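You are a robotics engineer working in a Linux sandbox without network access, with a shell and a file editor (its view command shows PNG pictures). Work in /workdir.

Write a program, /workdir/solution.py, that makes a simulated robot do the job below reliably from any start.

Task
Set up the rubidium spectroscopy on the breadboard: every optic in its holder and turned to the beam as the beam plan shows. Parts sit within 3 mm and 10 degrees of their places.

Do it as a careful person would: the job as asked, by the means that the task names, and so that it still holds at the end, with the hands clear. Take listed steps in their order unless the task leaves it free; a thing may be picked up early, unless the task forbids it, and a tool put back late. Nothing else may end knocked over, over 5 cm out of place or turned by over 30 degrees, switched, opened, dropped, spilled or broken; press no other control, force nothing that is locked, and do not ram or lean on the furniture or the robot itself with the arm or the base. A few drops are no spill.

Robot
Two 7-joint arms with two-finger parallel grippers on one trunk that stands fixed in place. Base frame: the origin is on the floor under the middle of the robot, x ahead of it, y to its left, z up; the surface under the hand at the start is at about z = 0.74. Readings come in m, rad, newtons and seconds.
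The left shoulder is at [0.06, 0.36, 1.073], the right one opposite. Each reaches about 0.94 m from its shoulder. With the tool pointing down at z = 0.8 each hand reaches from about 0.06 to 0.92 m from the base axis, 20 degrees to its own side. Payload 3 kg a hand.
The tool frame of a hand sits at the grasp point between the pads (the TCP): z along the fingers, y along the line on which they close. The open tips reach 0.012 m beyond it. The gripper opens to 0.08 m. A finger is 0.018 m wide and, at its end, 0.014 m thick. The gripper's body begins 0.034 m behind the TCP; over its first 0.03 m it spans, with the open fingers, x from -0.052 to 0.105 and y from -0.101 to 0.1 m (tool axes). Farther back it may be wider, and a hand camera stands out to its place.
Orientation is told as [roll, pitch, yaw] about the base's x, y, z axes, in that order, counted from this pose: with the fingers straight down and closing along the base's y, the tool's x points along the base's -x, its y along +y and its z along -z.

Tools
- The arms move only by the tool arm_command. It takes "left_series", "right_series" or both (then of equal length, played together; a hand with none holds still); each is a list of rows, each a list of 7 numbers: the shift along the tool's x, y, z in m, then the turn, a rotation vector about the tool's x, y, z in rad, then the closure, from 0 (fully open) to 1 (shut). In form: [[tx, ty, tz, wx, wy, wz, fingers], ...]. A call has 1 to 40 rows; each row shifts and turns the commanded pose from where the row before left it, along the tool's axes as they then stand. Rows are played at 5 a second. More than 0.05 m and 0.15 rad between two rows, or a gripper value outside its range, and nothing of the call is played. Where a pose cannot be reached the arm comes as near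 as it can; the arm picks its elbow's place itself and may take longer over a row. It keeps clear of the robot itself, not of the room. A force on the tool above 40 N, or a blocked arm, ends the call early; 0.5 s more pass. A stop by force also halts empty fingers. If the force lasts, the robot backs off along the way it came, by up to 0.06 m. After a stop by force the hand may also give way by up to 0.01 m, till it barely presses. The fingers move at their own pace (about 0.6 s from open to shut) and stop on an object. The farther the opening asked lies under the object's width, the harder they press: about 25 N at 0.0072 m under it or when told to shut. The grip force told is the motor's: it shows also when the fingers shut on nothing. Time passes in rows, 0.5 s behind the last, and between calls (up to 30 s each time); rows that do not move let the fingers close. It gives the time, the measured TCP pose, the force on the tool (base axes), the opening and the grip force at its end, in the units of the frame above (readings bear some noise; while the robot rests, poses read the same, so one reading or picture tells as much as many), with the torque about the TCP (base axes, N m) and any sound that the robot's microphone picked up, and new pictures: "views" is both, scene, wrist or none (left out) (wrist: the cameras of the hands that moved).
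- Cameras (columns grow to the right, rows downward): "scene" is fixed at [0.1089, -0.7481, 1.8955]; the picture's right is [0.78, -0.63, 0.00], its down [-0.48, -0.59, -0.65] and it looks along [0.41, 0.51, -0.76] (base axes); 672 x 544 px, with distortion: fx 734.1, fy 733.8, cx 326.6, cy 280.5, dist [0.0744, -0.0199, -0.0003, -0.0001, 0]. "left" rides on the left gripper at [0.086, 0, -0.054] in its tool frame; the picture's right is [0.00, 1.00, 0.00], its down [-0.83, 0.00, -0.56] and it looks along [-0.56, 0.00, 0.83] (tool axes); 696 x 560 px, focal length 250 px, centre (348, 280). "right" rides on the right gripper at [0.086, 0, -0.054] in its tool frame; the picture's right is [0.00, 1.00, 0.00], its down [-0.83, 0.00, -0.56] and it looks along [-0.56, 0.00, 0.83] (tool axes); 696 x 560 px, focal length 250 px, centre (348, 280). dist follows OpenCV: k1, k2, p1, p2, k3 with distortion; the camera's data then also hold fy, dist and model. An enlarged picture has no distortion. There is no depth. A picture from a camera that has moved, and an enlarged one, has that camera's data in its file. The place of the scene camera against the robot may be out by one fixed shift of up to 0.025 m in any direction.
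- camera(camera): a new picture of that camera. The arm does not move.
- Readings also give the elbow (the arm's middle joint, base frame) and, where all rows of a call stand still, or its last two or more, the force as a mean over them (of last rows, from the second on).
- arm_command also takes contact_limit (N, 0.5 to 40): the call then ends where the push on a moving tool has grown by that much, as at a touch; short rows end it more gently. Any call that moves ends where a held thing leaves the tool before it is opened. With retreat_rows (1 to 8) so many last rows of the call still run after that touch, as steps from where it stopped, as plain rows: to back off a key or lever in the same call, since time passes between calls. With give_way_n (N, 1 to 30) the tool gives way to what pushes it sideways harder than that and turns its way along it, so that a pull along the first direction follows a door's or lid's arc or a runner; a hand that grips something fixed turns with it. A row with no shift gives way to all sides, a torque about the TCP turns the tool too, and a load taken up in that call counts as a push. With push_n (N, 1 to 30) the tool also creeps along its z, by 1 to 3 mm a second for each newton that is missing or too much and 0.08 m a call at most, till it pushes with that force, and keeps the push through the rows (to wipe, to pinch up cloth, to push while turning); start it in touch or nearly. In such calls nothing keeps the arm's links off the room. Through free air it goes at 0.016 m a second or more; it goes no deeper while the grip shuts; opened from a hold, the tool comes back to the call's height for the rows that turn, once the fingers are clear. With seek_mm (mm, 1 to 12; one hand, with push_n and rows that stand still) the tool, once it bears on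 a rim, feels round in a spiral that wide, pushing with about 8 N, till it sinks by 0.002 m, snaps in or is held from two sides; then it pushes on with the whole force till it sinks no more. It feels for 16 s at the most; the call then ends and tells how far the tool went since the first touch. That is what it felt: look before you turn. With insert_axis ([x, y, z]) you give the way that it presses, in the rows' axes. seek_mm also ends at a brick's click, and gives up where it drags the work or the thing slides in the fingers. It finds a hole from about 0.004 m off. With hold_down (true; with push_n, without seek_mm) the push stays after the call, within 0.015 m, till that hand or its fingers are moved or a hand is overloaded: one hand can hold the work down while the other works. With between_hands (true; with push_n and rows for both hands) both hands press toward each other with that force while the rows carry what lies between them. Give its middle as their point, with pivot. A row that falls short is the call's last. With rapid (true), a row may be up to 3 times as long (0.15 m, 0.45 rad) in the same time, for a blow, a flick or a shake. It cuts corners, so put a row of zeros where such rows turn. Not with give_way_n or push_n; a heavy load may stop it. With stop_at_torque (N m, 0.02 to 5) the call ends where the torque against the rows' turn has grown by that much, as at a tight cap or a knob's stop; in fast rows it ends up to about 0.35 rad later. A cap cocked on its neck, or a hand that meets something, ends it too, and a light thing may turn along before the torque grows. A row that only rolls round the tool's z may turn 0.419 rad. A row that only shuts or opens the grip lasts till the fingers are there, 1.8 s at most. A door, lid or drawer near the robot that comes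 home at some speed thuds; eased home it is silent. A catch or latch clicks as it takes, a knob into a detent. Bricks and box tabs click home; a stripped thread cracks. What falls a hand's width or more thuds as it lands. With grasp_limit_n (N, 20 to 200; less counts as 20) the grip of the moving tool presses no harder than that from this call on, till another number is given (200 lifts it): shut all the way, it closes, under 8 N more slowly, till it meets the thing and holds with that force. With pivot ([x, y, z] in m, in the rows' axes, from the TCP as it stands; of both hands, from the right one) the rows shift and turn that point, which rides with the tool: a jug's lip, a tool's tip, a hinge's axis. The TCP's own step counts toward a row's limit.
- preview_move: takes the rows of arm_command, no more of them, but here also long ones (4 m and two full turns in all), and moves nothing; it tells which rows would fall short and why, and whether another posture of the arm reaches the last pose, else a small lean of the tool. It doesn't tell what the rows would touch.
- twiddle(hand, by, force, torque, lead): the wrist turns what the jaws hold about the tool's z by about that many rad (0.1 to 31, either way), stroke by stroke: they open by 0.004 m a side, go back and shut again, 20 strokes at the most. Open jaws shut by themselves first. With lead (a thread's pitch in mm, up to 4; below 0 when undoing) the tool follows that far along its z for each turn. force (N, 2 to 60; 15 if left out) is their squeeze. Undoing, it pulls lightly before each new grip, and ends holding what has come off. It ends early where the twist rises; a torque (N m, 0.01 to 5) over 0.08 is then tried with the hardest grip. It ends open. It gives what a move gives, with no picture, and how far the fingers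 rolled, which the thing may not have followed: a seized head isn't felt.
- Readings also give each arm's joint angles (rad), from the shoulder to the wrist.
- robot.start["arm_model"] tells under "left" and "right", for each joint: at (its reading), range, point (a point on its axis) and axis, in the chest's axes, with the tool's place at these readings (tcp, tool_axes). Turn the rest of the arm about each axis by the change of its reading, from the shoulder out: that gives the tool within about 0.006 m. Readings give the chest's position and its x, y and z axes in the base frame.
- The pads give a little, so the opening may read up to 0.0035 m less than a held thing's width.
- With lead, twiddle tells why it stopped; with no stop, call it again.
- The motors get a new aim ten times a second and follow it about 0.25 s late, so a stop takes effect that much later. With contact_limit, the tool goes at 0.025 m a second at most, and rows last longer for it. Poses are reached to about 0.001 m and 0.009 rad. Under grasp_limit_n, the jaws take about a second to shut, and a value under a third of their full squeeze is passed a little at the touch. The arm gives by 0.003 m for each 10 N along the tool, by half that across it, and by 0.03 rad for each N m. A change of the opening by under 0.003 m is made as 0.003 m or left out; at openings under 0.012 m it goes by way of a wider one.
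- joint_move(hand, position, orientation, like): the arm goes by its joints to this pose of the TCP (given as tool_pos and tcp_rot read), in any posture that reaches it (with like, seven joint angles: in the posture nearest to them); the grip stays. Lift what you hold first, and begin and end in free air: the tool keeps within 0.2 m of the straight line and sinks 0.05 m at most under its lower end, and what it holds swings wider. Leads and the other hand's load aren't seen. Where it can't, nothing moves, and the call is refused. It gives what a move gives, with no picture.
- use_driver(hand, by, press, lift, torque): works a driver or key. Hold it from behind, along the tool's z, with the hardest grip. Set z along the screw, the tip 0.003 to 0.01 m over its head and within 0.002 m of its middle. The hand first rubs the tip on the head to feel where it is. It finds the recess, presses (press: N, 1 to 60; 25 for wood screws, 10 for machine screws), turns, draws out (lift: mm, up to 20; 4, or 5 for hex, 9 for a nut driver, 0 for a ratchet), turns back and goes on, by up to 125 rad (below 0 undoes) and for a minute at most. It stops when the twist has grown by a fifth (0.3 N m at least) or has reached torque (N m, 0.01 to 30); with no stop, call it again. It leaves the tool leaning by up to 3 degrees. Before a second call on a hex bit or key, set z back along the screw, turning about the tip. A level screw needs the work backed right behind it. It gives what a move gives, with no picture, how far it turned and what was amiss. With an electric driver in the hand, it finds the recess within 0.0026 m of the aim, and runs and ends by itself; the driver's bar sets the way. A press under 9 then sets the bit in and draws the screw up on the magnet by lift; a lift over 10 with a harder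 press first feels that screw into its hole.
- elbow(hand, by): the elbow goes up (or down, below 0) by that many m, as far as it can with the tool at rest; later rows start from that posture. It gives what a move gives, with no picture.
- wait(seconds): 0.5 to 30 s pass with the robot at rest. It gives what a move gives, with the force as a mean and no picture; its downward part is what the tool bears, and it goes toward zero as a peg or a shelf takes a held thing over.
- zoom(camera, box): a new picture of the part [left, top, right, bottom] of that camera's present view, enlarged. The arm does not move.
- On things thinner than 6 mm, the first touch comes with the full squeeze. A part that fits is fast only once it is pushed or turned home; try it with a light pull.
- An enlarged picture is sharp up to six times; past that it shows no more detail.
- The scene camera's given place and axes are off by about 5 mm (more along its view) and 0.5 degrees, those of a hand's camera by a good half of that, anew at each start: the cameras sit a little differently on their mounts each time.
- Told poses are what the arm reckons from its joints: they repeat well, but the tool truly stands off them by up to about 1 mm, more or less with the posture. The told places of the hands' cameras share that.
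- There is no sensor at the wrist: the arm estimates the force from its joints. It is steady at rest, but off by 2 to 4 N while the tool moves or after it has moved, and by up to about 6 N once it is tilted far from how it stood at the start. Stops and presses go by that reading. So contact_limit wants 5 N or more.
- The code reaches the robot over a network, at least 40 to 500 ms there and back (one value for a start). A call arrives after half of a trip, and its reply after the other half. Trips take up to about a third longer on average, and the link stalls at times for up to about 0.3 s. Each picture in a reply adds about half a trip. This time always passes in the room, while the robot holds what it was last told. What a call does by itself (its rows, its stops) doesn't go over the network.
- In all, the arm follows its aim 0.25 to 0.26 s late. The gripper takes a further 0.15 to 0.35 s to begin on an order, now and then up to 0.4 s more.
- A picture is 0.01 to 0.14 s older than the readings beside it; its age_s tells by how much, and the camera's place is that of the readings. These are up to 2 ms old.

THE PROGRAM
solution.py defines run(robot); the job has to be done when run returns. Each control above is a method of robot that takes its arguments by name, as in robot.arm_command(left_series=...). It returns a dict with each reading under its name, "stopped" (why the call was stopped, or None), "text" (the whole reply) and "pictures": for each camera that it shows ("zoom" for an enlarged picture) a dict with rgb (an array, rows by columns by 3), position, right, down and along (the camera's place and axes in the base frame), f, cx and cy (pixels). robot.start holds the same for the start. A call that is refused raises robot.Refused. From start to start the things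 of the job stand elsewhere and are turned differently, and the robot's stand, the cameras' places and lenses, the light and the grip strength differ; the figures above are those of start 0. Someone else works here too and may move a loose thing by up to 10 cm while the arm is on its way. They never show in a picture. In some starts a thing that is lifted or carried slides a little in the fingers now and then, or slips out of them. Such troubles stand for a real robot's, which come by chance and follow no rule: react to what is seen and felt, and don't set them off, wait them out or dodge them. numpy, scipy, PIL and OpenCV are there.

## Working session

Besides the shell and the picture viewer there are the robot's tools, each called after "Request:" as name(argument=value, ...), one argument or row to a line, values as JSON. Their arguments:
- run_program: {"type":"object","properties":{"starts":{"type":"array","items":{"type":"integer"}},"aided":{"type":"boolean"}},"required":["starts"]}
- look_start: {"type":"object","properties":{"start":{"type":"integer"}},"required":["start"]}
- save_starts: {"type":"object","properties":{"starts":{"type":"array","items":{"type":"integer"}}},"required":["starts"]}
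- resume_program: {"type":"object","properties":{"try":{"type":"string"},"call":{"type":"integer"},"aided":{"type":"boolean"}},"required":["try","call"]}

Start 0 reads:
clock: 0.0
left_tool_pos: [0.5813, 0.1563, 1.1026]
left_tcp_rot: [0.0, 0.0, 0.0]
left_contact_force: [0.0, 0.0, 0.0]
left_torque: [0.0, 0.0, 0.0]
left_finger_gap: 0.0801
left_grip_force: 0.0
left_joint angles: [0.298, 0.014, 0.073, 1.969, 0.0, 1.159, 0.374]
left_elbow: [0.141, 0.329, 1.388]
right_tool_pos: [0.5093, -0.2957, 1.118]
right_tcp_rot: [0.0, 0.0, 0.0]
right_contact_force: [0.0, 0.0, 0.0]
right_torque: [0.0, 0.0, 0.0]
right_finger_gap: 0.0801
right_grip_force: 0.1
right_joint angles: [0.054, -0.318, 0.079, 2.288, 0.026, 1.169, 0.12]
right_elbow: [0.039, -0.355, 1.399]
chest position: [0.0, 0.0, 1.073]
chest axes: [[1.0, 0.0004, 0.0], [-0.0004, 1.0, 0.0], [0.0, 0.0, 1.0]]
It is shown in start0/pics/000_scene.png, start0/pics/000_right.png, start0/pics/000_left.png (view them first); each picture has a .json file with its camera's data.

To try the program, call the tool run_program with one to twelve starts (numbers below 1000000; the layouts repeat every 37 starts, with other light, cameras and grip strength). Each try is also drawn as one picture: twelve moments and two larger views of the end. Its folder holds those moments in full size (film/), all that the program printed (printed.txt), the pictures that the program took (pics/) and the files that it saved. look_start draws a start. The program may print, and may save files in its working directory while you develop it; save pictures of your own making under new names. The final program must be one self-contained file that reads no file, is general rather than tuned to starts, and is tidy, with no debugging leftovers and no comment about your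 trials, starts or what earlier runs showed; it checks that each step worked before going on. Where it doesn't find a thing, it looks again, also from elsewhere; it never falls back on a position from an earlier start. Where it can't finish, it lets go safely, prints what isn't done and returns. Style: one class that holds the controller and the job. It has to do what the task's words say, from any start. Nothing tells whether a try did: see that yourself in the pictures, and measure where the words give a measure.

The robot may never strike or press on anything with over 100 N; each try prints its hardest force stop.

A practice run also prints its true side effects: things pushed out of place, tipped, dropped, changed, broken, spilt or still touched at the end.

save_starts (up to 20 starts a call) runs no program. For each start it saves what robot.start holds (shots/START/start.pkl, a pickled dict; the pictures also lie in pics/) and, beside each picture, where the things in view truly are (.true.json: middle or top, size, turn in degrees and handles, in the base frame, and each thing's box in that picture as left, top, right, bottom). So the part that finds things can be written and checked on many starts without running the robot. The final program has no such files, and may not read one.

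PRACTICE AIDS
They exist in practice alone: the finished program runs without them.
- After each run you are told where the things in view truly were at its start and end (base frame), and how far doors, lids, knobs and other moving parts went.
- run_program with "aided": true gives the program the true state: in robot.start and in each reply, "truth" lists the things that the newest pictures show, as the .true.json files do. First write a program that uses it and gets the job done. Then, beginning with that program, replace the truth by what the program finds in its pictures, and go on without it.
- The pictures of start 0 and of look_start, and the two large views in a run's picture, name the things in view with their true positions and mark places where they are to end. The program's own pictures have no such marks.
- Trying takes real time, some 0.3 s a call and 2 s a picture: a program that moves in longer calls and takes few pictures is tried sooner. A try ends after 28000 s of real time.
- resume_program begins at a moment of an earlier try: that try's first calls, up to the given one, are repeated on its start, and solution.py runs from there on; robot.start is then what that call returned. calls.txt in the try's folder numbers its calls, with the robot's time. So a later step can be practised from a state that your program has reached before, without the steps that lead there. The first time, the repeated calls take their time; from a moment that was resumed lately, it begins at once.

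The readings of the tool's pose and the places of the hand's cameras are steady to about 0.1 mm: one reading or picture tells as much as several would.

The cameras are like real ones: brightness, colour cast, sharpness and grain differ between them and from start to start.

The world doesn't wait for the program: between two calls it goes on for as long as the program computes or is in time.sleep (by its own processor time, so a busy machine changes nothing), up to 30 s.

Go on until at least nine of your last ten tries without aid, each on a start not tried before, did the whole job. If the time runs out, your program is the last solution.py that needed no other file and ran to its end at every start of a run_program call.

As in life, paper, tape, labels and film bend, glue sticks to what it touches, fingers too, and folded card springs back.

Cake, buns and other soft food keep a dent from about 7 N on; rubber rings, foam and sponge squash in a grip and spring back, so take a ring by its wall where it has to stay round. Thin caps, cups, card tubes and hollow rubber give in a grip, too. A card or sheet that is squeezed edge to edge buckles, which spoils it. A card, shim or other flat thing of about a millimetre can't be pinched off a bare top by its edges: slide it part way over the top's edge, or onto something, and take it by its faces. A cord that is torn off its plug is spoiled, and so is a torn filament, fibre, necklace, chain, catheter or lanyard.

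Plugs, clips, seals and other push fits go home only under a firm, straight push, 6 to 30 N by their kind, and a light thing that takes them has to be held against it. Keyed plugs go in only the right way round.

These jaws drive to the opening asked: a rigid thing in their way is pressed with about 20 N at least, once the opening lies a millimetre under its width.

```bash
cd /workdir; ls -laR . | head -50; cat start0/pics/*.json; nproc; free -g; python3 -c "import cv2, scipy, numpy; print(cv2.__version__, scipy.__version__, numpy.__version__)"
```

```text
.:
total 16
drwxr-xr-x  4 agent agent 4096 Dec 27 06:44 .
drwxr-xr-x 22 root  root  4096 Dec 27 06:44 ..
drwxr-xr-x  2 agent agent 4096 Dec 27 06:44 pics
drwxr-xr-x  3 agent agent 4096 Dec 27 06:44 start0

./pics:
total 8
drwxr-xr-x 2 agent agent 4096 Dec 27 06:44 .
drwxr-xr-x 4 agent agent 4096 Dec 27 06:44 ..

./start0:
total 12
drwxr-xr-x 3 agent agent 4096 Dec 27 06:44 .
drwxr-xr-x 4 agent agent 4096 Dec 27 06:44 ..
drwxr-xr-x 2 agent agent 4096 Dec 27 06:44 pics

./start0/pics:
total 1680
drwxr-xr-x 2 agent agent   4096 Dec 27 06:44 .
drwxr-xr-x 3 agent agent   4096 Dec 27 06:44 ..
-rw-r--r-- 1 agent agent    193 Jan  1  1970 000_left.json
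-rw-r--r-- 1 agent agent 548604 Jan  1  1970 000_left.png
-rw-r--r-- 1 agent agent    193 Jan  1  1970 000_right.json
-rw-r--r-- 1 agent agent 619207 Jan  1  1970 000_right.png
-rw-r--r-- 1 agent agent    275 Jan  1  1970 000_scene.json
-rw-r--r-- 1 agent agent 524977 Jan  1  1970 000_scene.png
{"position": [0.4951, 0.1568, 1.1571], "right": [-0.0005, 1.0, 0.0002], "down": [0.8265, 0.0003, 0.563], "along": [0.563, 0.0005, -0.8265], "f": 250.2, "cx": 348.0, "cy": 280.0, "age_s": 0.105}{"position": [0.4227, -0.2954, 1.1726], "right": [-0.001, 1.0, 0.0007], "down": [0.8264, 0.0004, 0.563], "along": [0.563, 0.0011, -0.8264], "f": 250.2, "cx": 348.0, "cy": 280.0, "age_s": 0.092}{"position": [0.1089, -0.7481, 1.8955], "right": [0.779, -0.627, 0.0], "down": [-0.476, -0.5914, -0.6508], "along": [0.4081, 0.507, -0.7592], "f": 734.1, "cx": 326.6, "cy": 280.5, "fy": 733.8, "dist": [0.0744, -0.0199, -0.0003, -0.0001, 0], "model": "radial", "age_s": 0.094}2
               total        used        free      shared  buff/cache   available
Mem:               3           0           3           0           0           3
Swap:              0           0           0
4.12.0 1.16.1 2.3.5
```

View /workdir/start0/pics/000_scene.png

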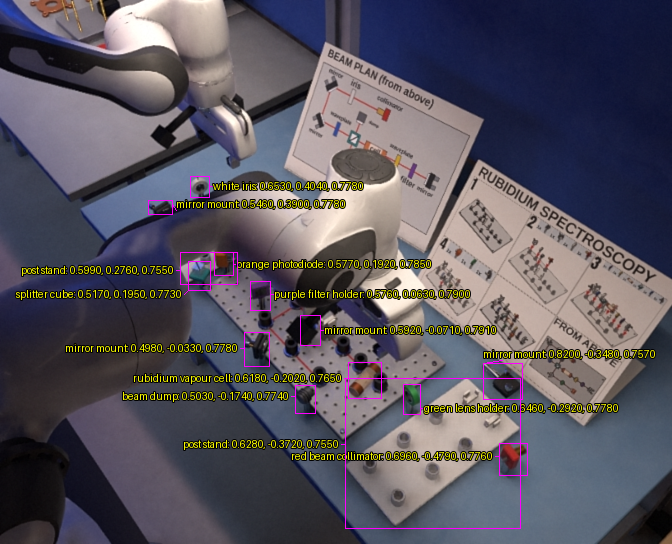

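View /workdir/start0/pics/000_right.png

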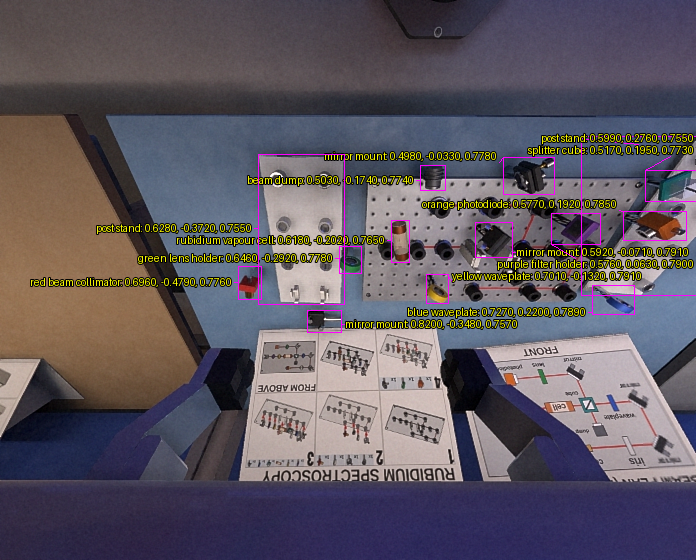

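View /workdir/start0/pics/000_left.png

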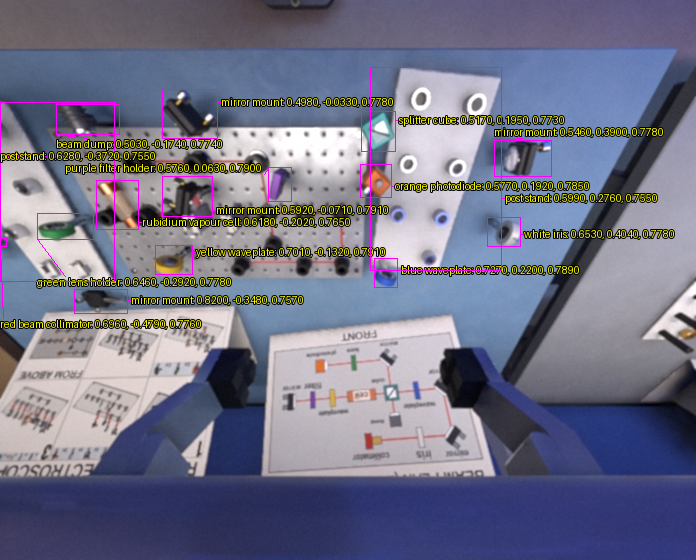

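Request:
save_starts(
  starts=[0,1,2,3,4,5,6,7,8,9,10,11],
)

```text
shots/0: start.pkl, pics/000_scene.true.json, pics/000_right.true.json, pics/000_left.true.json
shots/1: start.pkl, pics/000_scene.true.json, pics/000_right.true.json, pics/000_left.true.json
shots/2: start.pkl, pics/000_scene.true.json, pics/000_right.true.json, pics/000_left.true.json
shots/3: start.pkl, pics/000_scene.true.json, pics/000_right.true.json, pics/000_left.true.json
shots/4: start.pkl, pics/000_scene.true.json, pics/000_right.true.json, pics/000_left.true.json
shots/5: start.pkl, pics/000_scene.true.json, pics/000_right.true.json, pics/000_left.true.json
shots/6: start.pkl, pics/000_scene.true.json, pics/000_right.true.json, pics/000_left.true.json
shots/7: start.pkl, pics/000_scene.true.json, pics/000_right.true.json, pics/000_left.true.json
shots/8: start.pkl, pics/000_scene.true.json, pics/000_right.true.json, pics/000_left.true.json
shots/9: start.pkl, pics/000_scene.true.json, pics/000_right.true.json, pics/000_left.true.json
shots/10: start.pkl, pics/000_scene.true.json, pics/000_right.true.json, pics/000_left.true.json
shots/11: start.pkl, pics/000_scene.true.json, pics/000_right.true.json, pics/000_left.true.json
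```

Request:
look_start(
  start=1,
)

```text
clock: 0.0
left_tool_pos: [0.4067, 0.0569, 1.0692]
left_tcp_rot: [0.0, 0.0, 0.002]
left_contact_force: [0.0, 0.0, 0.0]
left_torque: [0.0, 0.0, 0.0]
left_finger_gap: 0.0801
left_grip_force: 0.1
left_joint angles: [0.553, -0.26, 0.157, 2.358, 0.047, 1.04, 0.682]
left_elbow: [0.051, 0.3502, 1.3991]
right_tool_pos: [0.4855, -0.2955, 1.1171]
right_tcp_rot: [0.0, 0.0, 0.0]
right_contact_force: [0.0, 0.0, 0.0]
right_torque: [0.0, 0.0, 0.0]
right_finger_gap: 0.0801
right_grip_force: 0.1
right_joint angles: [0.065, -0.391, 0.077, 2.358, 0.031, 1.173, 0.124]
right_elbow: [0.0149, -0.357, 1.397]
chest position: [0.0001, -0.0001, 1.0728]
chest axes: [[1.0, 0.0004, 0.0], [-0.0004, 1.0, 0.0], [0.0, 0.0, 1.0]]
pictures: runs/002_start1/pics/000_scene.png, runs/002_start1/pics/000_right.png, runs/002_start1/pics/000_left.png
```

```bash
cd /workdir; ls -R shots/0 runs; cat shots/0/pics/000_right.true.json; echo; python3 -c "
import pickle
d=pickle.load(open('shots/0/start.pkl','rb'))
for k,v in d.items():
    if k=='pictures':
        for c,p in v.items(): print(c,{a:(b.shape if hasattr(b,'shape') else b) for a,b in p.items()})
    else: print(k,v)
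"
```

```text
runs:
002_start1

runs/002_start1:
pics

runs/002_start1/pics:
000_left.json
000_left.png
000_right.json
000_right.png
000_scene.json
000_scene.png

shots/0:
pics
start.pkl

shots/0/pics:
000_left.json
000_left.png
000_left.true.json
000_right.json
000_right.png
000_right.true.json
000_scene.json
000_scene.png
000_scene.true.json
{"time_s": 0.0, "things": [{"name": "rubidium vapour cell", "centre": [0.618, -0.202, 0.765], "size": [0.07, 0.025, 0.025], "yaw": -168.0, "tilt": 0, "foot_top_z": [0.753, 0.778], "box": [391, 220, 409, 262]}, {"name": "blue waveplate", "centre": [0.727, 0.22, 0.789], "size": [0.038, 0.013, 0.076], "yaw": -108.0, "tilt": 0, "foot_top_z": [0.751, 0.827], "box": [592, 285, 634, 314]}, {"name": "mirror mount", "centre": [0.592, -0.071, 0.791], "size": [0.038, 0.034, 0.076], "yaw": 155.0, "tilt": 0, "foot_top_z": [0.753, 0.829], "box": [475, 222, 512, 257]}, {"name": "orange photodiode", "centre": [0.577, 0.192, 0.785], "size": [0.032, 0.033, 0.09], "yaw": 51.0, "tilt": 0, "foot_top_z": [0.74, 0.83], "box": [623, 211, 686, 240]}, {"name": "white iris", "centre": [0.653, 0.404, 0.778], "size": [0.038, 0.013, 0.076], "yaw": -11.0, "tilt": 0, "foot_top_z": [0.74, 0.816]}, {"name": "mirror mount", "centre": [0.546, 0.39, 0.778], "size": [0.038, 0.034, 0.076], "yaw": 7.0, "tilt": 0, "foot_top_z": [0.74, 0.816]}, {"name": "purple filter holder", "centre": [0.576, 0.063, 0.79], "size": [0.036, 0.013, 0.074], "yaw": -21.0, "tilt": 0, "foot_top_z": [0.753, 0.827], "box": [551, 213, 600, 244]}, {"name": "splitter cube", "centre": [0.517, 0.195, 0.773], "size": [0.034, 0.034, 0.067], "yaw": 30.0, "tilt": 0, "foot_top_z": [0.74, 0.807], "box": [645, 170, 696, 201]}, {"name": "green lens holder", "centre": [0.646, -0.292, 0.778], "size": [0.038, 0.013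, 0.076], "yaw": -101.0, "tilt": 0, "foot_top_z": [0.74, 0.816], "box": [339, 246, 361, 273]}, {"name": "mirror mount", "centre": [0.498, -0.033, 0.778], "size": [0.038, 0.034, 0.076], "yaw": 33.0, "tilt": 0, "foot_top_z": [0.74, 0.816], "box": [503, 157, 554, 194]}, {"name": "red beam collimator", "centre": [0.696, -0.479, 0.776], "size": [0.03, 0.046, 0.072], "yaw": 78.0, "tilt": 0, "foot_top_z": [0.74, 0.812], "box": [238, 266, 261, 299]}, {"name": "yellow waveplate", "centre": [0.701, -0.132, 0.791], "size": [0.038, 0.013, 0.076], "yaw": -111.0, "tilt": 0, "foot_top_z": [0.753, 0.829], "box": [426, 274, 448, 303]}, {"name": "mirror mount", "centre": [0.82, -0.348, 0.757], "size": [0.038, 0.034, 0.076], "yaw": -2.0, "tilt": 90, "foot_top_z": [0.74, 0.774], "box": [307, 310, 341, 332]}, {"name": "beam dump", "centre": [0.503, -0.174, 0.774], "size": [0.022, 0.028, 0.068], "yaw": 97.0, "tilt": 0, "foot_top_z": [0.74, 0.808], "box": [420, 165, 445, 190]}, {"name": "post stand", "centre": [0.599, 0.276, 0.755], "size": [0.132, 0.29, 0.031], "yaw": -95.0, "tilt": 0, "foot_top_z": [0.74, 0.771], "box": [581, 136, 696, 295]}, {"name": "post stand", "centre": [0.628, -0.372, 0.755], "size": [0.132, 0.29, 0.031], "yaw": -92.0, "tilt": 0, "foot_top_z": [0.74, 0.771], "box": [258, 154, 344, 304]}]}
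stopped None
text clock: 0.0
left_tool_pos: [0.5813, 0.1563, 1.1026]
left_tcp_rot: [0.0, 0.0, 0.0]
left_contact_force: [0.0, 0.0, 0.0]
left_torque: [0.0, 0.0, 0.0]
left_finger_gap: 0.0801
left_grip_force: 0.0
left_joint angles: [0.298, 0.014, 0.073, 1.969, 0.0, 1.159, 0.374]
left_elbow: [0.141, 0.329, 1.388]
right_tool_pos: [0.5093, -0.2957, 1.118]
right_tcp_rot: [0.0, 0.0, 0.0]
right_contact_force: [0.0, 0.0, 0.0]
right_torque: [0.0, 0.0, 0.0]
right_finger_gap: 0.0801
right_grip_force: 0.1
right_joint angles: [0.054, -0.318, 0.079, 2.288, 0.026, 1.169, 0.12]
right_elbow: [0.039, -0.355, 1.399]
chest position: [0.0, 0.0, 1.073]
chest axes: [[1.0, 0.0004, 0.0], [-0.0004, 1.0, 0.0], [0.0, 0.0, 1.0]]
clock 0.0
left_tool_pos [0.5813, 0.1563, 1.1026]
left_tcp_rot [0.0, 0.0, 0.0]
left_contact_force [0.0, 0.0, 0.0]
left_torque [0.0, 0.0, 0.0]
left_finger_gap 0.0801
left_grip_force 0.0
left_joint angles [0.298, 0.014, 0.073, 1.969, 0.0, 1.159, 0.374]
left_elbow [0.141, 0.329, 1.388]
right_tool_pos [0.5093, -0.2957, 1.118]
right_tcp_rot [0.0, 0.0, 0.0]
right_contact_force [0.0, 0.0, 0.0]
right_torque [0.0, 0.0, 0.0]
right_finger_gap 0.0801
right_grip_force 0.1
right_joint angles [0.054, -0.318, 0.079, 2.288, 0.026, 1.169, 0.12]
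right_elbow [0.039, -0.355, 1.399]
chest position [0.0, 0.0, 1.073]
chest axes [[1.0, 0.0004, 0.0], [-0.0004, 1.0, 0.0], [0.0, 0.0, 1.0]]
scene {'position': (3,), 'right': (3,), 'down': (3,), 'along': (3,), 'f': 734.1, 'cx': 326.6, 'cy': 280.5, 'fy': 733.8, 'dist': (5,), 'model': 'radial', 'age_s': 0.094, 'rgb': (544, 672, 3)}
right {'position': (3,), 'right': (3,), 'down': (3,), 'along': (3,), 'f': 250.2, 'cx': 348.0, 'cy': 280.0, 'age_s': 0.092, 'rgb': (560, 696, 3)}
left {'position': (3,), 'right': (3,), 'down': (3,), 'along': (3,), 'f': 250.2, 'cx': 348.0, 'cy': 280.0, 'age_s': 0.105, 'rgb': (560, 696, 3)}
arm_model {'left': {'at': [0.29915, 0.01449, 0.07383, 1.96873, -0.0007, 1.15855, 0.37333], 'range': [[-2.86234, 2.86234], [-1.72788, 1.72788], [-2.86234, 2.86234], [0.10472, 3.03687], [-2.86234, 2.86234], [-0.57596, 3.12414], [-3.64774, 2.07694]], 'point': [[0.06, 0.36, 0.0], [0.06, 0.36, 0.0], [0.0644, 0.3587, 0.316], [0.1412, 0.3286, 0.3148], [0.4996, 0.1883, 0.2365], [0.4996, 0.1883, 0.2365], [0.5815, 0.1562, 0.1294]], 'axis': [[0.0, 0.0, -1.0], [0.2947, 0.9556, 0.0], [-0.0138, 0.0043, -0.9999], [0.3644, 0.9313, -0.0011], [-0.853, 0.3342, 0.4008], [0.3647, 0.9311, -0.0004], [0.0003, 0.0003, 1.0]], 'slides': [False, False, False, False, False, False, False], 'tcp': [0.5815, 0.1561, 0.0294], 'tool_axes': [[-1.0, -0.0001, 0.0003], [-0.0001, 1.0, -0.0003], [-0.0003, -0.0003, -1.0]]}, 'right': {'at': [0.0548, -0.31748, 0.07941, 2.28848, 0.02688, 1.17024, 0.11973], 'range': [[-2.86234, 2.86234], [-1.72788, 1.72788], [-2.86234, 2.86234], [0.10472, 3.03687], [-2.86234, 2.86234], [-0.57596, 3.12414], [-3.64774, 2.07694]], 'point': [[0.06, -0.36, 0.0], [0.06, -0.36, 0.0], [-0.0385, -0.3654, 0.3002], [0.0392, -0.3546, 0.3259], [0.4219, -0.3063, 0.2519], [0.4219, -0.3063, 0.2519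], [0.5092, -0.2958, 0.1449]], 'axis': [[0.0, 0.0, 1.0], [-0.0548, 0.9985, 0.0], [-0.3116, -0.0171, 0.95], [-0.1298, 0.9912, -0.0247], [0.9141, 0.1099, -0.3904], [-0.1194, 0.9928, 0.0], [-0.0004, 0.0, -1.0]], 'slides': [False, False, False, False, False, False, False], 'tcp': [0.5092, -0.2958, 0.0449], 'tool_axes': [[-1.0, 0.0, 0.0004], [0.0, 1.0, 0.0], [-0.0004, 0.0, -1.0]]}}
```

View /workdir/runs/002_start1/pics/000_scene.png

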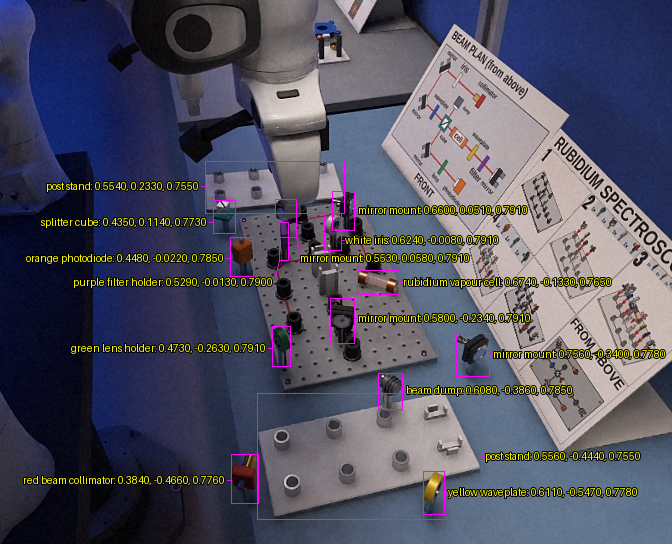

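View /workdir/runs/002_start1/pics/000_left.png

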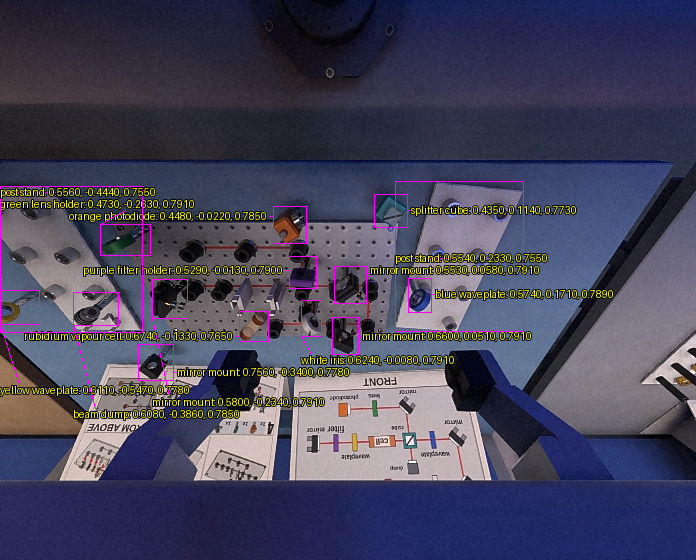

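```bash
cd /workdir; python3 -c "
import json
for s in range(12):
    print('--- start',s)
    seen={}
    for c in ['scene','left','right']:
        d=json.load(open(f'shots/{s}/pics/000_{c}.true.json'))
        for t in d['things']:
            seen[(t['name'],tuple(t['centre']))]=t
    for k in sorted(seen):
        t=seen[k]; print('  %-22s'%t['name'],t['centre'],'yaw',t['yaw'],'tilt',t['tilt'],t['foot_top_z'],{a:b for a,b in t.items() if a not in('name','centre','yaw','tilt','foot_top_z','box','size')} or '')
"
cat > solution.py <<'EOF'
import numpy as np
from PIL import Image
def run(robot):
    for k,v in robot.start.items():
        if k=='truth':
            print(v)
    r=robot.zoom(camera='left',box=[260,310,510,490])
    r=robot.zoom(camera='right',box=[235,320,465,490])
    r=robot.zoom(camera='right',box=[350,150,520,310])
    r=robot.zoom(camera='left',box=[180,110,380,290])
    r=robot.zoom(camera='scene',box=[420,150,672,430])
    print(r['text'])
    print({k:v for k,v in r['pictures']['zoom'].items() if k!='rgb'}, r['pictures']['zoom']['rgb'].shape)
EOF
```

```text
--- start 0
  beam dump              [0.503, -0.174, 0.774] yaw 97.0 tilt 0 [0.74, 0.808] 
  blue waveplate         [0.727, 0.22, 0.789] yaw -108.0 tilt 0 [0.751, 0.827] 
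  green lens holder      [0.646, -0.292, 0.778] yaw -101.0 tilt 0 [0.74, 0.816] 
  mirror mount           [0.498, -0.033, 0.778] yaw 33.0 tilt 0 [0.74, 0.816] 
  mirror mount           [0.546, 0.39, 0.778] yaw 7.0 tilt 0 [0.74, 0.816] 
  mirror mount           [0.592, -0.071, 0.791] yaw 155.0 tilt 0 [0.753, 0.829] 
  mirror mount           [0.82, -0.348, 0.757] yaw -2.0 tilt 90 [0.74, 0.774] 
  orange photodiode      [0.577, 0.192, 0.785] yaw 51.0 tilt 0 [0.74, 0.83] 
  post stand             [0.599, 0.276, 0.755] yaw -95.0 tilt 0 [0.74, 0.771] 
  post stand             [0.628, -0.372, 0.755] yaw -92.0 tilt 0 [0.74, 0.771] 
  purple filter holder   [0.576, 0.063, 0.79] yaw -21.0 tilt 0 [0.753, 0.827] 
  red beam collimator    [0.696, -0.479, 0.776] yaw 78.0 tilt 0 [0.74, 0.812] 
  rubidium vapour cell   [0.618, -0.202, 0.765] yaw -168.0 tilt 0 [0.753, 0.778] 
  splitter cube          [0.517, 0.195, 0.773] yaw 30.0 tilt 0 [0.74, 0.807] 
  white iris             [0.653, 0.404, 0.778] yaw -11.0 tilt 0 [0.74, 0.816] 
  yellow waveplate       [0.701, -0.132, 0.791] yaw -111.0 tilt 0 [0.753, 0.829] 
--- start 1
  beam dump              [0.608, -0.386, 0.785] yaw -148.0 tilt 0 [0.751, 0.819] 
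  blue waveplate         [0.574, 0.171, 0.789] yaw -37.0 tilt 0 [0.751, 0.827] 
  green lens holder      [0.473, -0.263, 0.791] yaw 107.0 tilt 0 [0.753, 0.829] 
  mirror mount           [0.553, 0.058, 0.791] yaw -49.0 tilt 0 [0.753, 0.829] 
  mirror mount           [0.58, -0.234, 0.791] yaw -22.0 tilt 0 [0.753, 0.829] 
  mirror mount           [0.66, 0.051, 0.791] yaw 57.0 tilt 0 [0.753, 0.829] 
  mirror mount           [0.756, -0.34, 0.778] yaw 23.0 tilt 0 [0.74, 0.816] 
  orange photodiode      [0.448, -0.022, 0.785] yaw -150.0 tilt 0 [0.74, 0.83] 
  post stand             [0.554, 0.233, 0.755] yaw -95.0 tilt 0 [0.74, 0.771] 
  post stand             [0.556, -0.444, 0.755] yaw -91.0 tilt 0 [0.74, 0.771] 
  purple filter holder   [0.529, -0.013, 0.79] yaw -96.0 tilt 0 [0.753, 0.827] 
  red beam collimator    [0.384, -0.466, 0.776] yaw 152.0 tilt 0 [0.74, 0.812] 
  rubidium vapour cell   [0.674, -0.133, 0.765] yaw -39.0 tilt 0 [0.753, 0.778] 
  splitter cube          [0.435, 0.114, 0.773] yaw -121.0 tilt 0 [0.74, 0.807] 
  white iris             [0.624, -0.008, 0.791] yaw 39.0 tilt 0 [0.753, 0.829] 
  yellow waveplate       [0.611, -0.547, 0.778] yaw 45.0 tilt 0 [0.74, 0.816] 
--- start 2
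  beam dump              [0.42, -0.391, 0.785] yaw 22.0 tilt 0 [0.751, 0.819] 
  blue waveplate         [0.519, 0.415, 0.778] yaw -179.0 tilt 0 [0.74, 0.816] 
  green lens holder      [0.649, -0.245, 0.791] yaw 34.0 tilt 0 [0.753, 0.829] 
  mirror mount           [0.56, 0.115, 0.791] yaw 75.0 tilt 0 [0.753, 0.829] 
  mirror mount           [0.577, -0.201, 0.791] yaw -114.0 tilt 0 [0.753, 0.829] 
  mirror mount           [0.653, 0.121, 0.791] yaw -39.0 tilt 0 [0.753, 0.829] 
  mirror mount           [0.748, -0.258, 0.778] yaw -138.0 tilt 0 [0.74, 0.816] 
  orange photodiode      [0.412, 0.155, 0.785] yaw -39.0 tilt 0 [0.74, 0.83] 
  post stand             [0.557, -0.363, 0.755] yaw -90.0 tilt 0 [0.74, 0.771] 
  post stand             [0.575, 0.282, 0.755] yaw -90.0 tilt 0 [0.74, 0.771] 
  purple filter holder   [0.619, -0.091, 0.79] yaw 83.0 tilt 0 [0.753, 0.827] 
  red beam collimator    [0.59, -0.497, 0.776] yaw 63.0 tilt 0 [0.74, 0.812] 
  rubidium vapour cell   [0.412, -0.481, 0.752] yaw 122.0 tilt 0 [0.74, 0.765] 
  splitter cube          [0.727, 0.186, 0.773] yaw 171.0 tilt 0 [0.74, 0.807] 
  white iris             [0.616, 0.041, 0.791] yaw -173.0 tilt 0 [0.753, 0.829] 
  yellow waveplate       [0.625, -0.005, 0.791] yaw -176.0 tilt 0 [0.753, 0.829] 
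--- start 3
  beam dump              [0.759, -0.165, 0.787] yaw 7.0 tilt 0 [0.753, 0.821] 
  blue waveplate         [0.575, 0.321, 0.778] yaw -5.0 tilt 0 [0.74, 0.816] 
  green lens holder      [0.675, -0.096, 0.791] yaw -68.0 tilt 0 [0.753, 0.829] 
  mirror mount           [0.704, -0.162, 0.791] yaw 66.0 tilt 0 [0.753, 0.829] 
  mirror mount           [0.707, -0.025, 0.791] yaw 88.0 tilt 0 [0.753, 0.829] 
  mirror mount           [0.787, 0.202, 0.789] yaw -22.0 tilt 0 [0.751, 0.827] 
  mirror mount           [0.834, -0.203, 0.778] yaw 23.0 tilt 0 [0.74, 0.816] 
  orange photodiode      [0.725, 0.2, 0.767] yaw -17.0 tilt 90 [0.751, 0.784] 
  post stand             [0.645, 0.225, 0.755] yaw -91.0 tilt 0 [0.74, 0.771] 
  post stand             [0.692, -0.454, 0.755] yaw -74.0 tilt 0 [0.74, 0.771] 
  purple filter holder   [0.759, 0.034, 0.79] yaw 148.0 tilt 0 [0.753, 0.827] 
  red beam collimator    [0.603, -0.168, 0.789] yaw 60.0 tilt 0 [0.753, 0.825] 
  rubidium vapour cell   [0.653, -0.298, 0.765] yaw 100.0 tilt 15 [0.75, 0.781] 
  splitter cube          [0.846, 0.058, 0.773] yaw -152.0 tilt 0 [0.74, 0.807] 
  white iris             [0.777, 0.144, 0.778] yaw -69.0 tilt 0 [0.74, 0.816] 
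  yellow waveplate       [0.577, -0.529, 0.789] yaw -109.0 tilt 0 [0.751, 0.827] 
--- start 4
  beam dump              [0.835, 0.07, 0.774] yaw 168.0 tilt 0 [0.74, 0.808] 
  blue waveplate         [0.771, 0.415, 0.789] yaw 162.0 tilt 0 [0.751, 0.827] 
  green lens holder      [0.61, 0.151, 0.791] yaw 65.0 tilt 0 [0.753, 0.829] 
  mirror mount           [0.635, 0.224, 0.791] yaw -168.0 tilt 0 [0.753, 0.829] 
  mirror mount           [0.658, 0.293, 0.791] yaw 14.0 tilt 0 [0.753, 0.829] 
  mirror mount           [0.698, -0.107, 0.791] yaw -126.0 tilt 0 [0.753, 0.829] 
  mirror mount           [0.805, -0.31, 0.789] yaw 105.0 tilt 0 [0.751, 0.827] 
  orange photodiode      [0.787, 0.564, 0.785] yaw -16.0 tilt 0 [0.74, 0.83] 
  post stand             [0.688, 0.432, 0.755] yaw -91.0 tilt 0 [0.74, 0.771] 
  post stand             [0.722, -0.24, 0.755] yaw -100.0 tilt 0 [0.74, 0.771] 
  purple filter holder   [0.858, 0.532, 0.777] yaw 25.0 tilt 0 [0.74, 0.814] 
  red beam collimator    [0.642, 0.039, 0.789] yaw -149.0 tilt 0 [0.753, 0.825] 
  rubidium vapour cell   [0.522, -0.099, 0.752] yaw -48.0 tilt 0 [0.74, 0.765] 
  splitter cube          [0.783, 0.318, 0.786] yaw 147.0 tilt 0 [0.753, 0.82] 
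  white iris             [0.611, 0.55, 0.778] yaw 68.0 tilt 0 [0.74, 0.816] 
  yellow waveplate       [0.505, -0.324, 0.778] yaw -136.0 tilt 0 [0.74, 0.816] 
--- start 5
  beam dump              [0.739, -0.398, 0.774] yaw -140.0 tilt 0 [0.74, 0.808] 
  blue waveplate         [0.666, 0.255, 0.791] yaw -161.0 tilt 0 [0.753, 0.829] 
  green lens holder      [0.717, -0.186, 0.778] yaw 81.0 tilt 0 [0.74, 0.816] 
  mirror mount           [0.602, 0.191, 0.778] yaw -39.0 tilt 0 [0.74, 0.816] 
  mirror mount           [0.766, -0.122, 0.791] yaw -133.0 tilt 0 [0.753, 0.829] 
  mirror mount           [0.806, 0.052, 0.791] yaw -60.0 tilt 0 [0.753, 0.829] 
  mirror mount           [0.815, 0.204, 0.791] yaw -144.0 tilt 0 [0.753, 0.829] 
  orange photodiode      [0.764, 0.515, 0.785] yaw -165.0 tilt 0 [0.74, 0.83] 
  post stand             [0.725, 0.382, 0.755] yaw -90.0 tilt 0 [0.74, 0.771] 
  post stand             [0.755, -0.268, 0.755] yaw -79.0 tilt 0 [0.74, 0.771] 
  purple filter holder   [0.694, 0.068, 0.79] yaw 12.0 tilt 0 [0.753, 0.827] 
  red beam collimator    [0.761, -0.011, 0.789] yaw 66.0 tilt 0 [0.753, 0.825] 
  rubidium vapour cell   [0.825, -0.342, 0.752] yaw -160.0 tilt 15 [0.737, 0.767] 
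  splitter cube          [0.891, 0.204, 0.773] yaw -101.0 tilt 0 [0.74, 0.807] 
  white iris             [0.617, 0.483, 0.778] yaw -121.0 tilt 0 [0.74, 0.816] 
  yellow waveplate       [0.603, -0.134, 0.778] yaw 21.0 tilt 0 [0.74, 0.816] 
--- start 6
  beam dump              [0.641, 0.008, 0.787] yaw 43.0 tilt 0 [0.753, 0.821] 
  blue waveplate         [0.509, 0.504, 0.789] yaw -43.0 tilt 0 [0.751, 0.827] 
  green lens holder      [0.413, 0.041, 0.746] yaw -67.0 tilt 91 [0.74, 0.753] 
  mirror mount           [0.409, -0.228, 0.789] yaw 31.0 tilt 0 [0.751, 0.827] 
  mirror mount           [0.599, 0.553, 0.778] yaw 94.0 tilt 0 [0.74, 0.816] 
  mirror mount           [0.701, 0.429, 0.789] yaw -116.0 tilt 0 [0.751, 0.827] 
  mirror mount           [0.741, -0.077, 0.778] yaw 28.0 tilt 0 [0.74, 0.816] 
  orange photodiode      [0.659, 0.352, 0.756] yaw -80.0 tilt 90 [0.74, 0.773] 
  post stand             [0.552, -0.202, 0.755] yaw -87.0 tilt 0 [0.74, 0.771] 
  post stand             [0.579, 0.445, 0.755] yaw -88.0 tilt 0 [0.74, 0.771] 
  purple filter holder   [0.56, 0.478, 0.788] yaw -88.0 tilt 0 [0.751, 0.825] 
  red beam collimator    [0.608, 0.109, 0.789] yaw 138.0 tilt 0 [0.753, 0.825] 
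  rubidium vapour cell   [0.552, 0.022, 0.765] yaw -70.0 tilt 0 [0.753, 0.778] 
  splitter cube          [0.753, 0.187, 0.773] yaw 168.0 tilt 0 [0.74, 0.807] 
  white iris             [0.45, 0.241, 0.778] yaw -120.0 tilt 0 [0.74, 0.816] 
  yellow waveplate       [0.547, -0.313, 0.778] yaw 165.0 tilt 0 [0.74, 0.816] 
--- start 7
  beam dump              [0.657, -0.055, 0.787] yaw 114.0 tilt 0 [0.753, 0.821] 
  blue waveplate         [0.726, 0.471, 0.778] yaw 48.0 tilt 0 [0.74, 0.816] 
  green lens holder      [0.6, -0.129, 0.791] yaw -86.0 tilt 0 [0.753, 0.829] 
  mirror mount           [0.53, -0.055, 0.791] yaw -129.0 tilt 0 [0.753, 0.829] 
  mirror mount           [0.587, 0.078, 0.791] yaw 157.0 tilt 0 [0.753, 0.829] 
  mirror mount           [0.707, 0.165, 0.791] yaw 6.0 tilt 0 [0.753, 0.829] 
  mirror mount           [0.772, 0.386, 0.778] yaw 8.0 tilt 0 [0.74, 0.816] 
  orange photodiode      [0.505, 0.258, 0.785] yaw -7.0 tilt 0 [0.74, 0.83] 
  post stand             [0.606, 0.367, 0.755] yaw -92.0 tilt 0 [0.74, 0.771] 
  post stand             [0.655, -0.305, 0.755] yaw -98.0 tilt 0 [0.74, 0.771] 
  purple filter holder   [0.626, 0.578, 0.746] yaw 38.0 tilt 91 [0.74, 0.753] 
  red beam collimator    [0.766, -0.305, 0.787] yaw -94.0 tilt 0 [0.751, 0.823] 
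  rubidium vapour cell   [0.681, -0.102, 0.765] yaw 176.0 tilt 0 [0.753, 0.778] 
  splitter cube          [0.604, 0.352, 0.784] yaw 13.0 tilt 0 [0.751, 0.818] 
  white iris             [0.603, 0.187, 0.791] yaw 137.0 tilt 0 [0.753, 0.829] 
  yellow waveplate       [0.449, -0.191, 0.778] yaw -80.0 tilt 0 [0.74, 0.816] 
--- start 8
  beam dump              [0.634, -0.03, 0.787] yaw -142.0 tilt 0 [0.753, 0.821] 
  blue waveplate         [0.641, 0.439, 0.746] yaw 153.0 tilt 91 [0.74, 0.753] 
  green lens holder      [0.841, -0.261, 0.778] yaw -55.0 tilt 0 [0.74, 0.816] 
  mirror mount           [0.511, -0.058, 0.778] yaw -26.0 tilt 0 [0.74, 0.816] 
  mirror mount           [0.526, -0.205, 0.778] yaw -106.0 tilt 0 [0.74, 0.816] 
  mirror mount           [0.601, 0.063, 0.791] yaw 94.0 tilt 0 [0.753, 0.829] 
  mirror mount           [0.831, 0.12, 0.778] yaw -153.0 tilt 0 [0.74, 0.816] 
  orange photodiode      [0.642, 0.2, 0.785] yaw -72.0 tilt 0 [0.74, 0.83] 
  post stand             [0.684, 0.314, 0.755] yaw -95.0 tilt 0 [0.74, 0.771] 
  purple filter holder   [0.83, -0.019, 0.777] yaw 109.0 tilt 0 [0.74, 0.814] 
  red beam collimator    [0.63, -0.137, 0.789] yaw -96.0 tilt 0 [0.753, 0.825] 
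  rubidium vapour cell   [0.838, -0.075, 0.76] yaw 12.0 tilt 18 [0.737, 0.783] 
  splitter cube          [0.71, 0.092, 0.786] yaw -24.0 tilt 0 [0.753, 0.82] 
  white iris             [0.592, 0.274, 0.789] yaw -22.0 tilt 0 [0.751, 0.827] 
  yellow waveplate       [0.745, -0.148, 0.791] yaw 116.0 tilt 0 [0.753, 0.829] 
--- start 9
  beam dump              [0.697, -0.074, 0.787] yaw 89.0 tilt 0 [0.753, 0.821] 
  blue waveplate         [0.74, 0.35, 0.778] yaw -89.0 tilt 0 [0.74, 0.816] 
  green lens holder      [0.457, -0.338, 0.778] yaw -108.0 tilt 0 [0.74, 0.816] 
  mirror mount           [0.426, -0.252, 0.778] yaw 27.0 tilt 0 [0.74, 0.816] 
  mirror mount           [0.555, 0.09, 0.791] yaw -77.0 tilt 0 [0.753, 0.829] 
  mirror mount           [0.565, -0.357, 0.789] yaw -67.0 tilt 0 [0.751, 0.827] 
  mirror mount           [0.659, 0.38, 0.778] yaw 121.0 tilt 0 [0.74, 0.816] 
  orange photodiode      [0.442, 0.39, 0.785] yaw -28.0 tilt 0 [0.74, 0.83] 
  post stand             [0.575, 0.282, 0.755] yaw -90.0 tilt 0 [0.74, 0.771] 
  post stand             [0.622, -0.367, 0.755] yaw -81.0 tilt 0 [0.74, 0.771] 
  purple filter holder   [0.401, 0.321, 0.777] yaw -76.0 tilt 0 [0.74, 0.814] 
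  red beam collimator    [0.562, -0.151, 0.789] yaw -139.0 tilt 0 [0.753, 0.825] 
  rubidium vapour cell   [0.757, -0.239, 0.753] yaw 54.0 tilt 3 [0.739, 0.766] 
  splitter cube          [0.747, -0.004, 0.773] yaw 62.0 tilt 0 [0.74, 0.807] 
  white iris             [0.512, 0.408, 0.778] yaw 41.0 tilt 0 [0.74, 0.816] 
  yellow waveplate       [0.69, -0.372, 0.789] yaw 106.0 tilt 0 [0.751, 0.827] 
--- start 10
  beam dump              [0.797, -0.327, 0.785] yaw -156.0 tilt 0 [0.751, 0.819] 
  blue waveplate         [0.602, 0.067, 0.791] yaw -127.0 tilt 0 [0.753, 0.829] 
  green lens holder      [0.705, -0.418, 0.778] yaw -95.0 tilt 0 [0.74, 0.816] 
  mirror mount           [0.454, -0.041, 0.778] yaw -104.0 tilt 0 [0.74, 0.816] 
  mirror mount           [0.507, 0.072, 0.778] yaw -150.0 tilt 0 [0.74, 0.816] 
  mirror mount           [0.539, -0.214, 0.791] yaw 125.0 tilt 0 [0.753, 0.829] 
  mirror mount           [0.597, -0.493, 0.778] yaw 46.0 tilt 0 [0.74, 0.816] 
  orange photodiode      [0.776, 0.17, 0.785] yaw 154.0 tilt 0 [0.74, 0.83] 
  post stand             [0.631, 0.33, 0.755] yaw -101.0 tilt 0 [0.74, 0.771] 
  post stand             [0.679, -0.338, 0.755] yaw -92.0 tilt 0 [0.74, 0.771] 
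  purple filter holder   [0.604, 0.13, 0.79] yaw -39.0 tilt 0 [0.753, 0.827] 
  red beam collimator    [0.756, -0.41, 0.776] yaw 169.0 tilt 0 [0.74, 0.812] 
  rubidium vapour cell   [0.521, -0.13, 0.765] yaw 57.0 tilt 16 [0.749, 0.781] 
  splitter cube          [0.707, 0.072, 0.786] yaw 133.0 tilt 0 [0.753, 0.82] 
  white iris             [0.714, 0.265, 0.789] yaw -177.0 tilt 0 [0.751, 0.827] 
  yellow waveplate       [0.462, -0.47, 0.778] yaw 20.0 tilt 0 [0.74, 0.816] 
--- start 11
  beam dump              [0.735, -0.105, 0.787] yaw 99.0 tilt 0 [0.753, 0.821] 
  blue waveplate         [0.515, 0.152, 0.778] yaw -109.0 tilt 0 [0.74, 0.816] 
  green lens holder      [0.649, -0.042, 0.791] yaw -176.0 tilt 0 [0.753, 0.829] 
  mirror mount           [0.52, -0.394, 0.778] yaw 177.0 tilt 0 [0.74, 0.816] 
  mirror mount           [0.527, 0.286, 0.778] yaw -8.0 tilt 0 [0.74, 0.816] 
  mirror mount           [0.661, -0.321, 0.778] yaw 95.0 tilt 0 [0.74, 0.816] 
  mirror mount           [0.76, 0.394, 0.789] yaw -5.0 tilt 0 [0.751, 0.827] 
  orange photodiode      [0.866, 0.417, 0.785] yaw -23.0 tilt 0 [0.74, 0.83] 
  post stand             [0.67, 0.371, 0.755] yaw -90.0 tilt 0 [0.74, 0.771] 
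  post stand             [0.7, -0.247, 0.755] yaw -89.0 tilt 0 [0.74, 0.771] 
  purple filter holder   [0.738, 0.451, 0.777] yaw -139.0 tilt 0 [0.74, 0.814] 
  red beam collimator    [0.527, 0.071, 0.776] yaw 173.0 tilt 0 [0.74, 0.812] 
  rubidium vapour cell   [0.654, 0.03, 0.765] yaw 71.0 tilt 0 [0.753, 0.778] 
  splitter cube          [0.832, 0.286, 0.773] yaw -23.0 tilt 0 [0.74, 0.807] 
  white iris             [0.655, 0.45, 0.778] yaw 169.0 tilt 0 [0.74, 0.816] 
  yellow waveplate       [0.576, -0.368, 0.778] yaw -60.0 tilt 0 [0.74, 0.816] 
```

Request:
run_program(
  starts=[0],
  aided=true,
)

```text
start 0: the program ran to its end; ended at 1 s after 5 calls; force stops 0; side effects: none; picture: runs/003_start0/film.png
truly, at the start (base frame, m): rubidium vapour cell middle [0.618, -0.202, 0.765], turned -168.0 degrees; blue waveplate middle [0.727, 0.22, 0.789], turned -108.0 degrees; mirror mount middle [0.592, -0.071, 0.791], turned 155.0 degrees; orange photodiode middle [0.577, 0.192, 0.785], turned 51.0 degrees; white iris middle [0.653, 0.404, 0.778], turned -11.0 degrees; mirror mount middle [0.546, 0.39, 0.778], turned 7.0 degrees; purple filter holder middle [0.576, 0.063, 0.79], turned -21.0 degrees; splitter cube middle [0.517, 0.195, 0.773], turned 30.0 degrees; green lens holder middle [0.646, -0.292, 0.778], turned -101.0 degrees; mirror mount middle [0.498, -0.033, 0.778], turned 33.0 degrees; red beam collimator middle [0.696, -0.479, 0.776], turned 78.0 degrees; yellow waveplate middle [0.701, -0.132, 0.791], turned -111.0 degrees; mirror mount middle [0.82, -0.348, 0.757], turned -2.0 degrees; beam dump middle [0.503, -0.174, 0.774], turned 97.0 degrees; post stand middle [0.599, 0.276, 0.755], turned -95.0 degrees; post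 stand middle [0.628, -0.372, 0.755], turned -92.0 degrees
truly, at the end (base frame, m): rubidium vapour cell middle [0.618, -0.202, 0.765], turned -168.0 degrees; blue waveplate middle [0.727, 0.22, 0.789], turned -108.0 degrees; mirror mount middle [0.592, -0.071, 0.791], turned 155.0 degrees; orange photodiode middle [0.577, 0.192, 0.785], turned 51.0 degrees; white iris middle [0.653, 0.404, 0.778], turned -11.0 degrees; mirror mount middle [0.546, 0.39, 0.778], turned 7.0 degrees; purple filter holder middle [0.576, 0.063, 0.79], turned -21.0 degrees; splitter cube middle [0.517, 0.195, 0.773], turned 30.0 degrees; green lens holder middle [0.646, -0.292, 0.778], turned -101.0 degrees; mirror mount middle [0.498, -0.033, 0.778], turned 33.0 degrees; red beam collimator middle [0.696, -0.479, 0.776], turned 78.0 degrees; yellow waveplate middle [0.701, -0.132, 0.791], turned -111.0 degrees; mirror mount middle [0.82, -0.348, 0.757], turned -2.0 degrees; beam dump middle [0.503, -0.174, 0.774], turned 97.0 degrees; post stand middle [0.599, 0.276, 0.755], turned -95.0 degrees; post stand middle [0.628, -0.372, 0.755], turned -92.0 degrees
top_z': [0.753, 0.778]}, {'name': 'blue waveplate', 'centre': [0.727, 0.22, 0.789], 'size': [0.038, 0.013, 0.076], 'yaw': -108.0, 'tilt': 0, 'foot_top_z': [0.751, 0.827]}, {'name': 'mirror mount', 'centre': [0.592, -0.071, 0.791], 'size': [0.038, 0.034, 0.076], 'yaw': 155.0, 'tilt': 0, 'foot_top_z': [0.753, 0.829]}, {'name': 'orange photodiode', 'centre': [0.577, 0.192, 0.785], 'size': [0.032, 0.033, 0.09], 'yaw': 51.0, 'tilt': 0, 'foot_top_z': [0.74, 0.83]}, {'name': 'white iris', 'centre': [0.653, 0.404, 0.778], 'size': [0.038, 0.013, 0.076], 'yaw': -11.0, 'tilt': 0, 'foot_top_z': [0.74, 0.816]}, {'name': 'mirror mount', 'centre':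 [0.546, 0.39, 0.778], 'size': [0.038, 0.034, 0.076], 'yaw': 7.0, 'tilt': 0, 'foot_top_z': [0.74, 0.816]}, {'name': 'purple filter holder', 'centre': [0.576, 0.063, 0.79], 'size': [0.036, 0.013, 0.074], 'yaw': -21.0, 'tilt': 0, 'foot_top_z': [0.753, 0.827]}, {'name': 'splitter cube', 'centre': [0.517, 0.195, 0.773], 'size': [0.034, 0.034, 0.067], 'yaw': 30.0, 'tilt': 0, 'foot_top_z': [0.74, 0.807]}, {'name': 'green lens holder', 'centre': [0.646, -0.292, 0.778], 'size': [0.038, 0.013, 0.076], 'yaw': -101.0, 'tilt': 0, 'foot_top_z': [0.74, 0.816]}, {'name': 'mirror mount', 'centre': [0.498, -0.033, 0.778], 'size': [0.038, 0.034, 0.076], 'yaw': 33.0, 'tilt': 0, 'foot_top_z': [0.74, 0.816]}, {'name': 'red beam collimator', 'centre': [0.696, -0.479, 0.776], 'size': [0.03, 0.046, 0.072], 'yaw': 78.0, 'tilt': 0, 'foot_top_z': [0.74, 0.812]}, {'name': 'yellow waveplate', 'centre': [0.701, -0.132, 0.791], 'size': [0.038, 0.013, 0.076], 'yaw': -111.0, 'tilt': 0, 'foot_top_z': [0.753, 0.829]}, {'name': 'mirror mount', 'centre': [0.82, -0.348, 0.757], 'size': [0.038, 0.034, 0.076], 'yaw': -2.0, 'tilt': 90, 'foot_top_z': [0.74, 0.774]}, {'name': 'beam dump', 'centre': [0.503, -0.174, 0.774], 'size': [0.022, 0.028, 0.068], 'yaw': 97.0, 'tilt': 0, 'foot_top_z': [0.74, 0.808]}, {'name': 'post stand', 'centre': [0.599, 0.276, 0.755], 'size': [0.132, 0.29, 0.031], 'yaw': -95.0, 'tilt': 0, 'foot_top_z': [0.74, 0.771]}, {'name': 'post stand', 'centre': [0.628, -0.372, 0.755], 'size': [0.132, 0.29, 0.031], 'yaw': -92.0, 'tilt': 0, 'foot_top_z': [0.74, 0.771]}]
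1.95 times; it has an f, cx and cy of its own
{'position': array([ 0.1089, -0.7481,  1.8955]), 'right': array([ 0.779, -0.627,  0.   ]), 'down': array([-0.476 , -0.5914, -0.6508]), 'along': array([ 0.4081,  0.507 , -0.7592]), 'f': 1430.8, 'cx': 2.9, 'cy': 253.5, 'age_s': 0.105} (544, 672, 3)
```

```bash
cd /workdir; ls -R runs/003_start0; cat runs/003_start0/calls.txt; head -c 1500 runs/003_start0/printed.txt
```

```text
runs/003_start0:
calls.txt
film
film.png
pics
printed.txt
solution.py

runs/003_start0/film:
00_0s.png
01_0s.png
02_0s.png
03_0s.png
04_0s.png
05_0s.png
06_1s.png
07_1s.png
08_1s.png
09_1s.png
10_1s.png
11_1s.png

runs/003_start0/pics:
000_left.json
000_left.png
000_right.json
000_right.png
000_scene.json
000_scene.png
001_zoom.json
001_zoom.png
002_zoom.json
002_zoom.png
003_zoom.json
003_zoom.png
004_zoom.json
004_zoom.png
005_zoom.json
005_zoom.png
1 0.1 s zoom
2 0.3 s zoom
3 0.5 s zoom
4 0.7 s zoom
5 0.9 s zoom
[{'name': 'rubidium vapour cell', 'centre': [0.618, -0.202, 0.765], 'size': [0.07, 0.025, 0.025], 'yaw': -168.0, 'tilt': 0, 'foot_top_z': [0.753, 0.778]}, {'name': 'blue waveplate', 'centre': [0.727, 0.22, 0.789], 'size': [0.038, 0.013, 0.076], 'yaw': -108.0, 'tilt': 0, 'foot_top_z': [0.751, 0.827]}, {'name': 'mirror mount', 'centre': [0.592, -0.071, 0.791], 'size': [0.038, 0.034, 0.076], 'yaw': 155.0, 'tilt': 0, 'foot_top_z': [0.753, 0.829]}, {'name': 'orange photodiode', 'centre': [0.577, 0.192, 0.785], 'size': [0.032, 0.033, 0.09], 'yaw': 51.0, 'tilt': 0, 'foot_top_z': [0.74, 0.83]}, {'name': 'white iris', 'centre': [0.653, 0.404, 0.778], 'size': [0.038, 0.013, 0.076], 'yaw': -11.0, 'tilt': 0, 'foot_top_z': [0.74, 0.816]}, {'name': 'mirror mount', 'centre': [0.546, 0.39, 0.778], 'size': [0.038, 0.034, 0.076], 'yaw': 7.0, 'tilt': 0, 'foot_top_z':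 [0.74, 0.816]}, {'name': 'purple filter holder', 'centre': [0.576, 0.063, 0.79], 'size': [0.036, 0.013, 0.074], 'yaw': -21.0, 'tilt': 0, 'foot_top_z': [0.753, 0.827]}, {'name': 'splitter cube', 'centre': [0.517, 0.195, 0.773], 'size': [0.034, 0.034, 0.067], 'yaw': 30.0, 'tilt': 0, 'foot_top_z': [0.74, 0.807]}, {'name': 'green lens holder', 'centre': [0.646, -0.292, 0.778], 'size': [0.038, 0.013, 0.076], 'yaw': -101.0, 'tilt': 0, 'foot_top_z': [0.74, 0.816]}, {'name': 'mirror mount', 'centre': [0.498, -0.033, 0.778], 'size': [0.038, 0.034, 0.076], 'yaw': 33.0, 'tilt': 0, 'foot_top_z': [0.74, 0.816]}, {'name': 'red beam collimator', 
```

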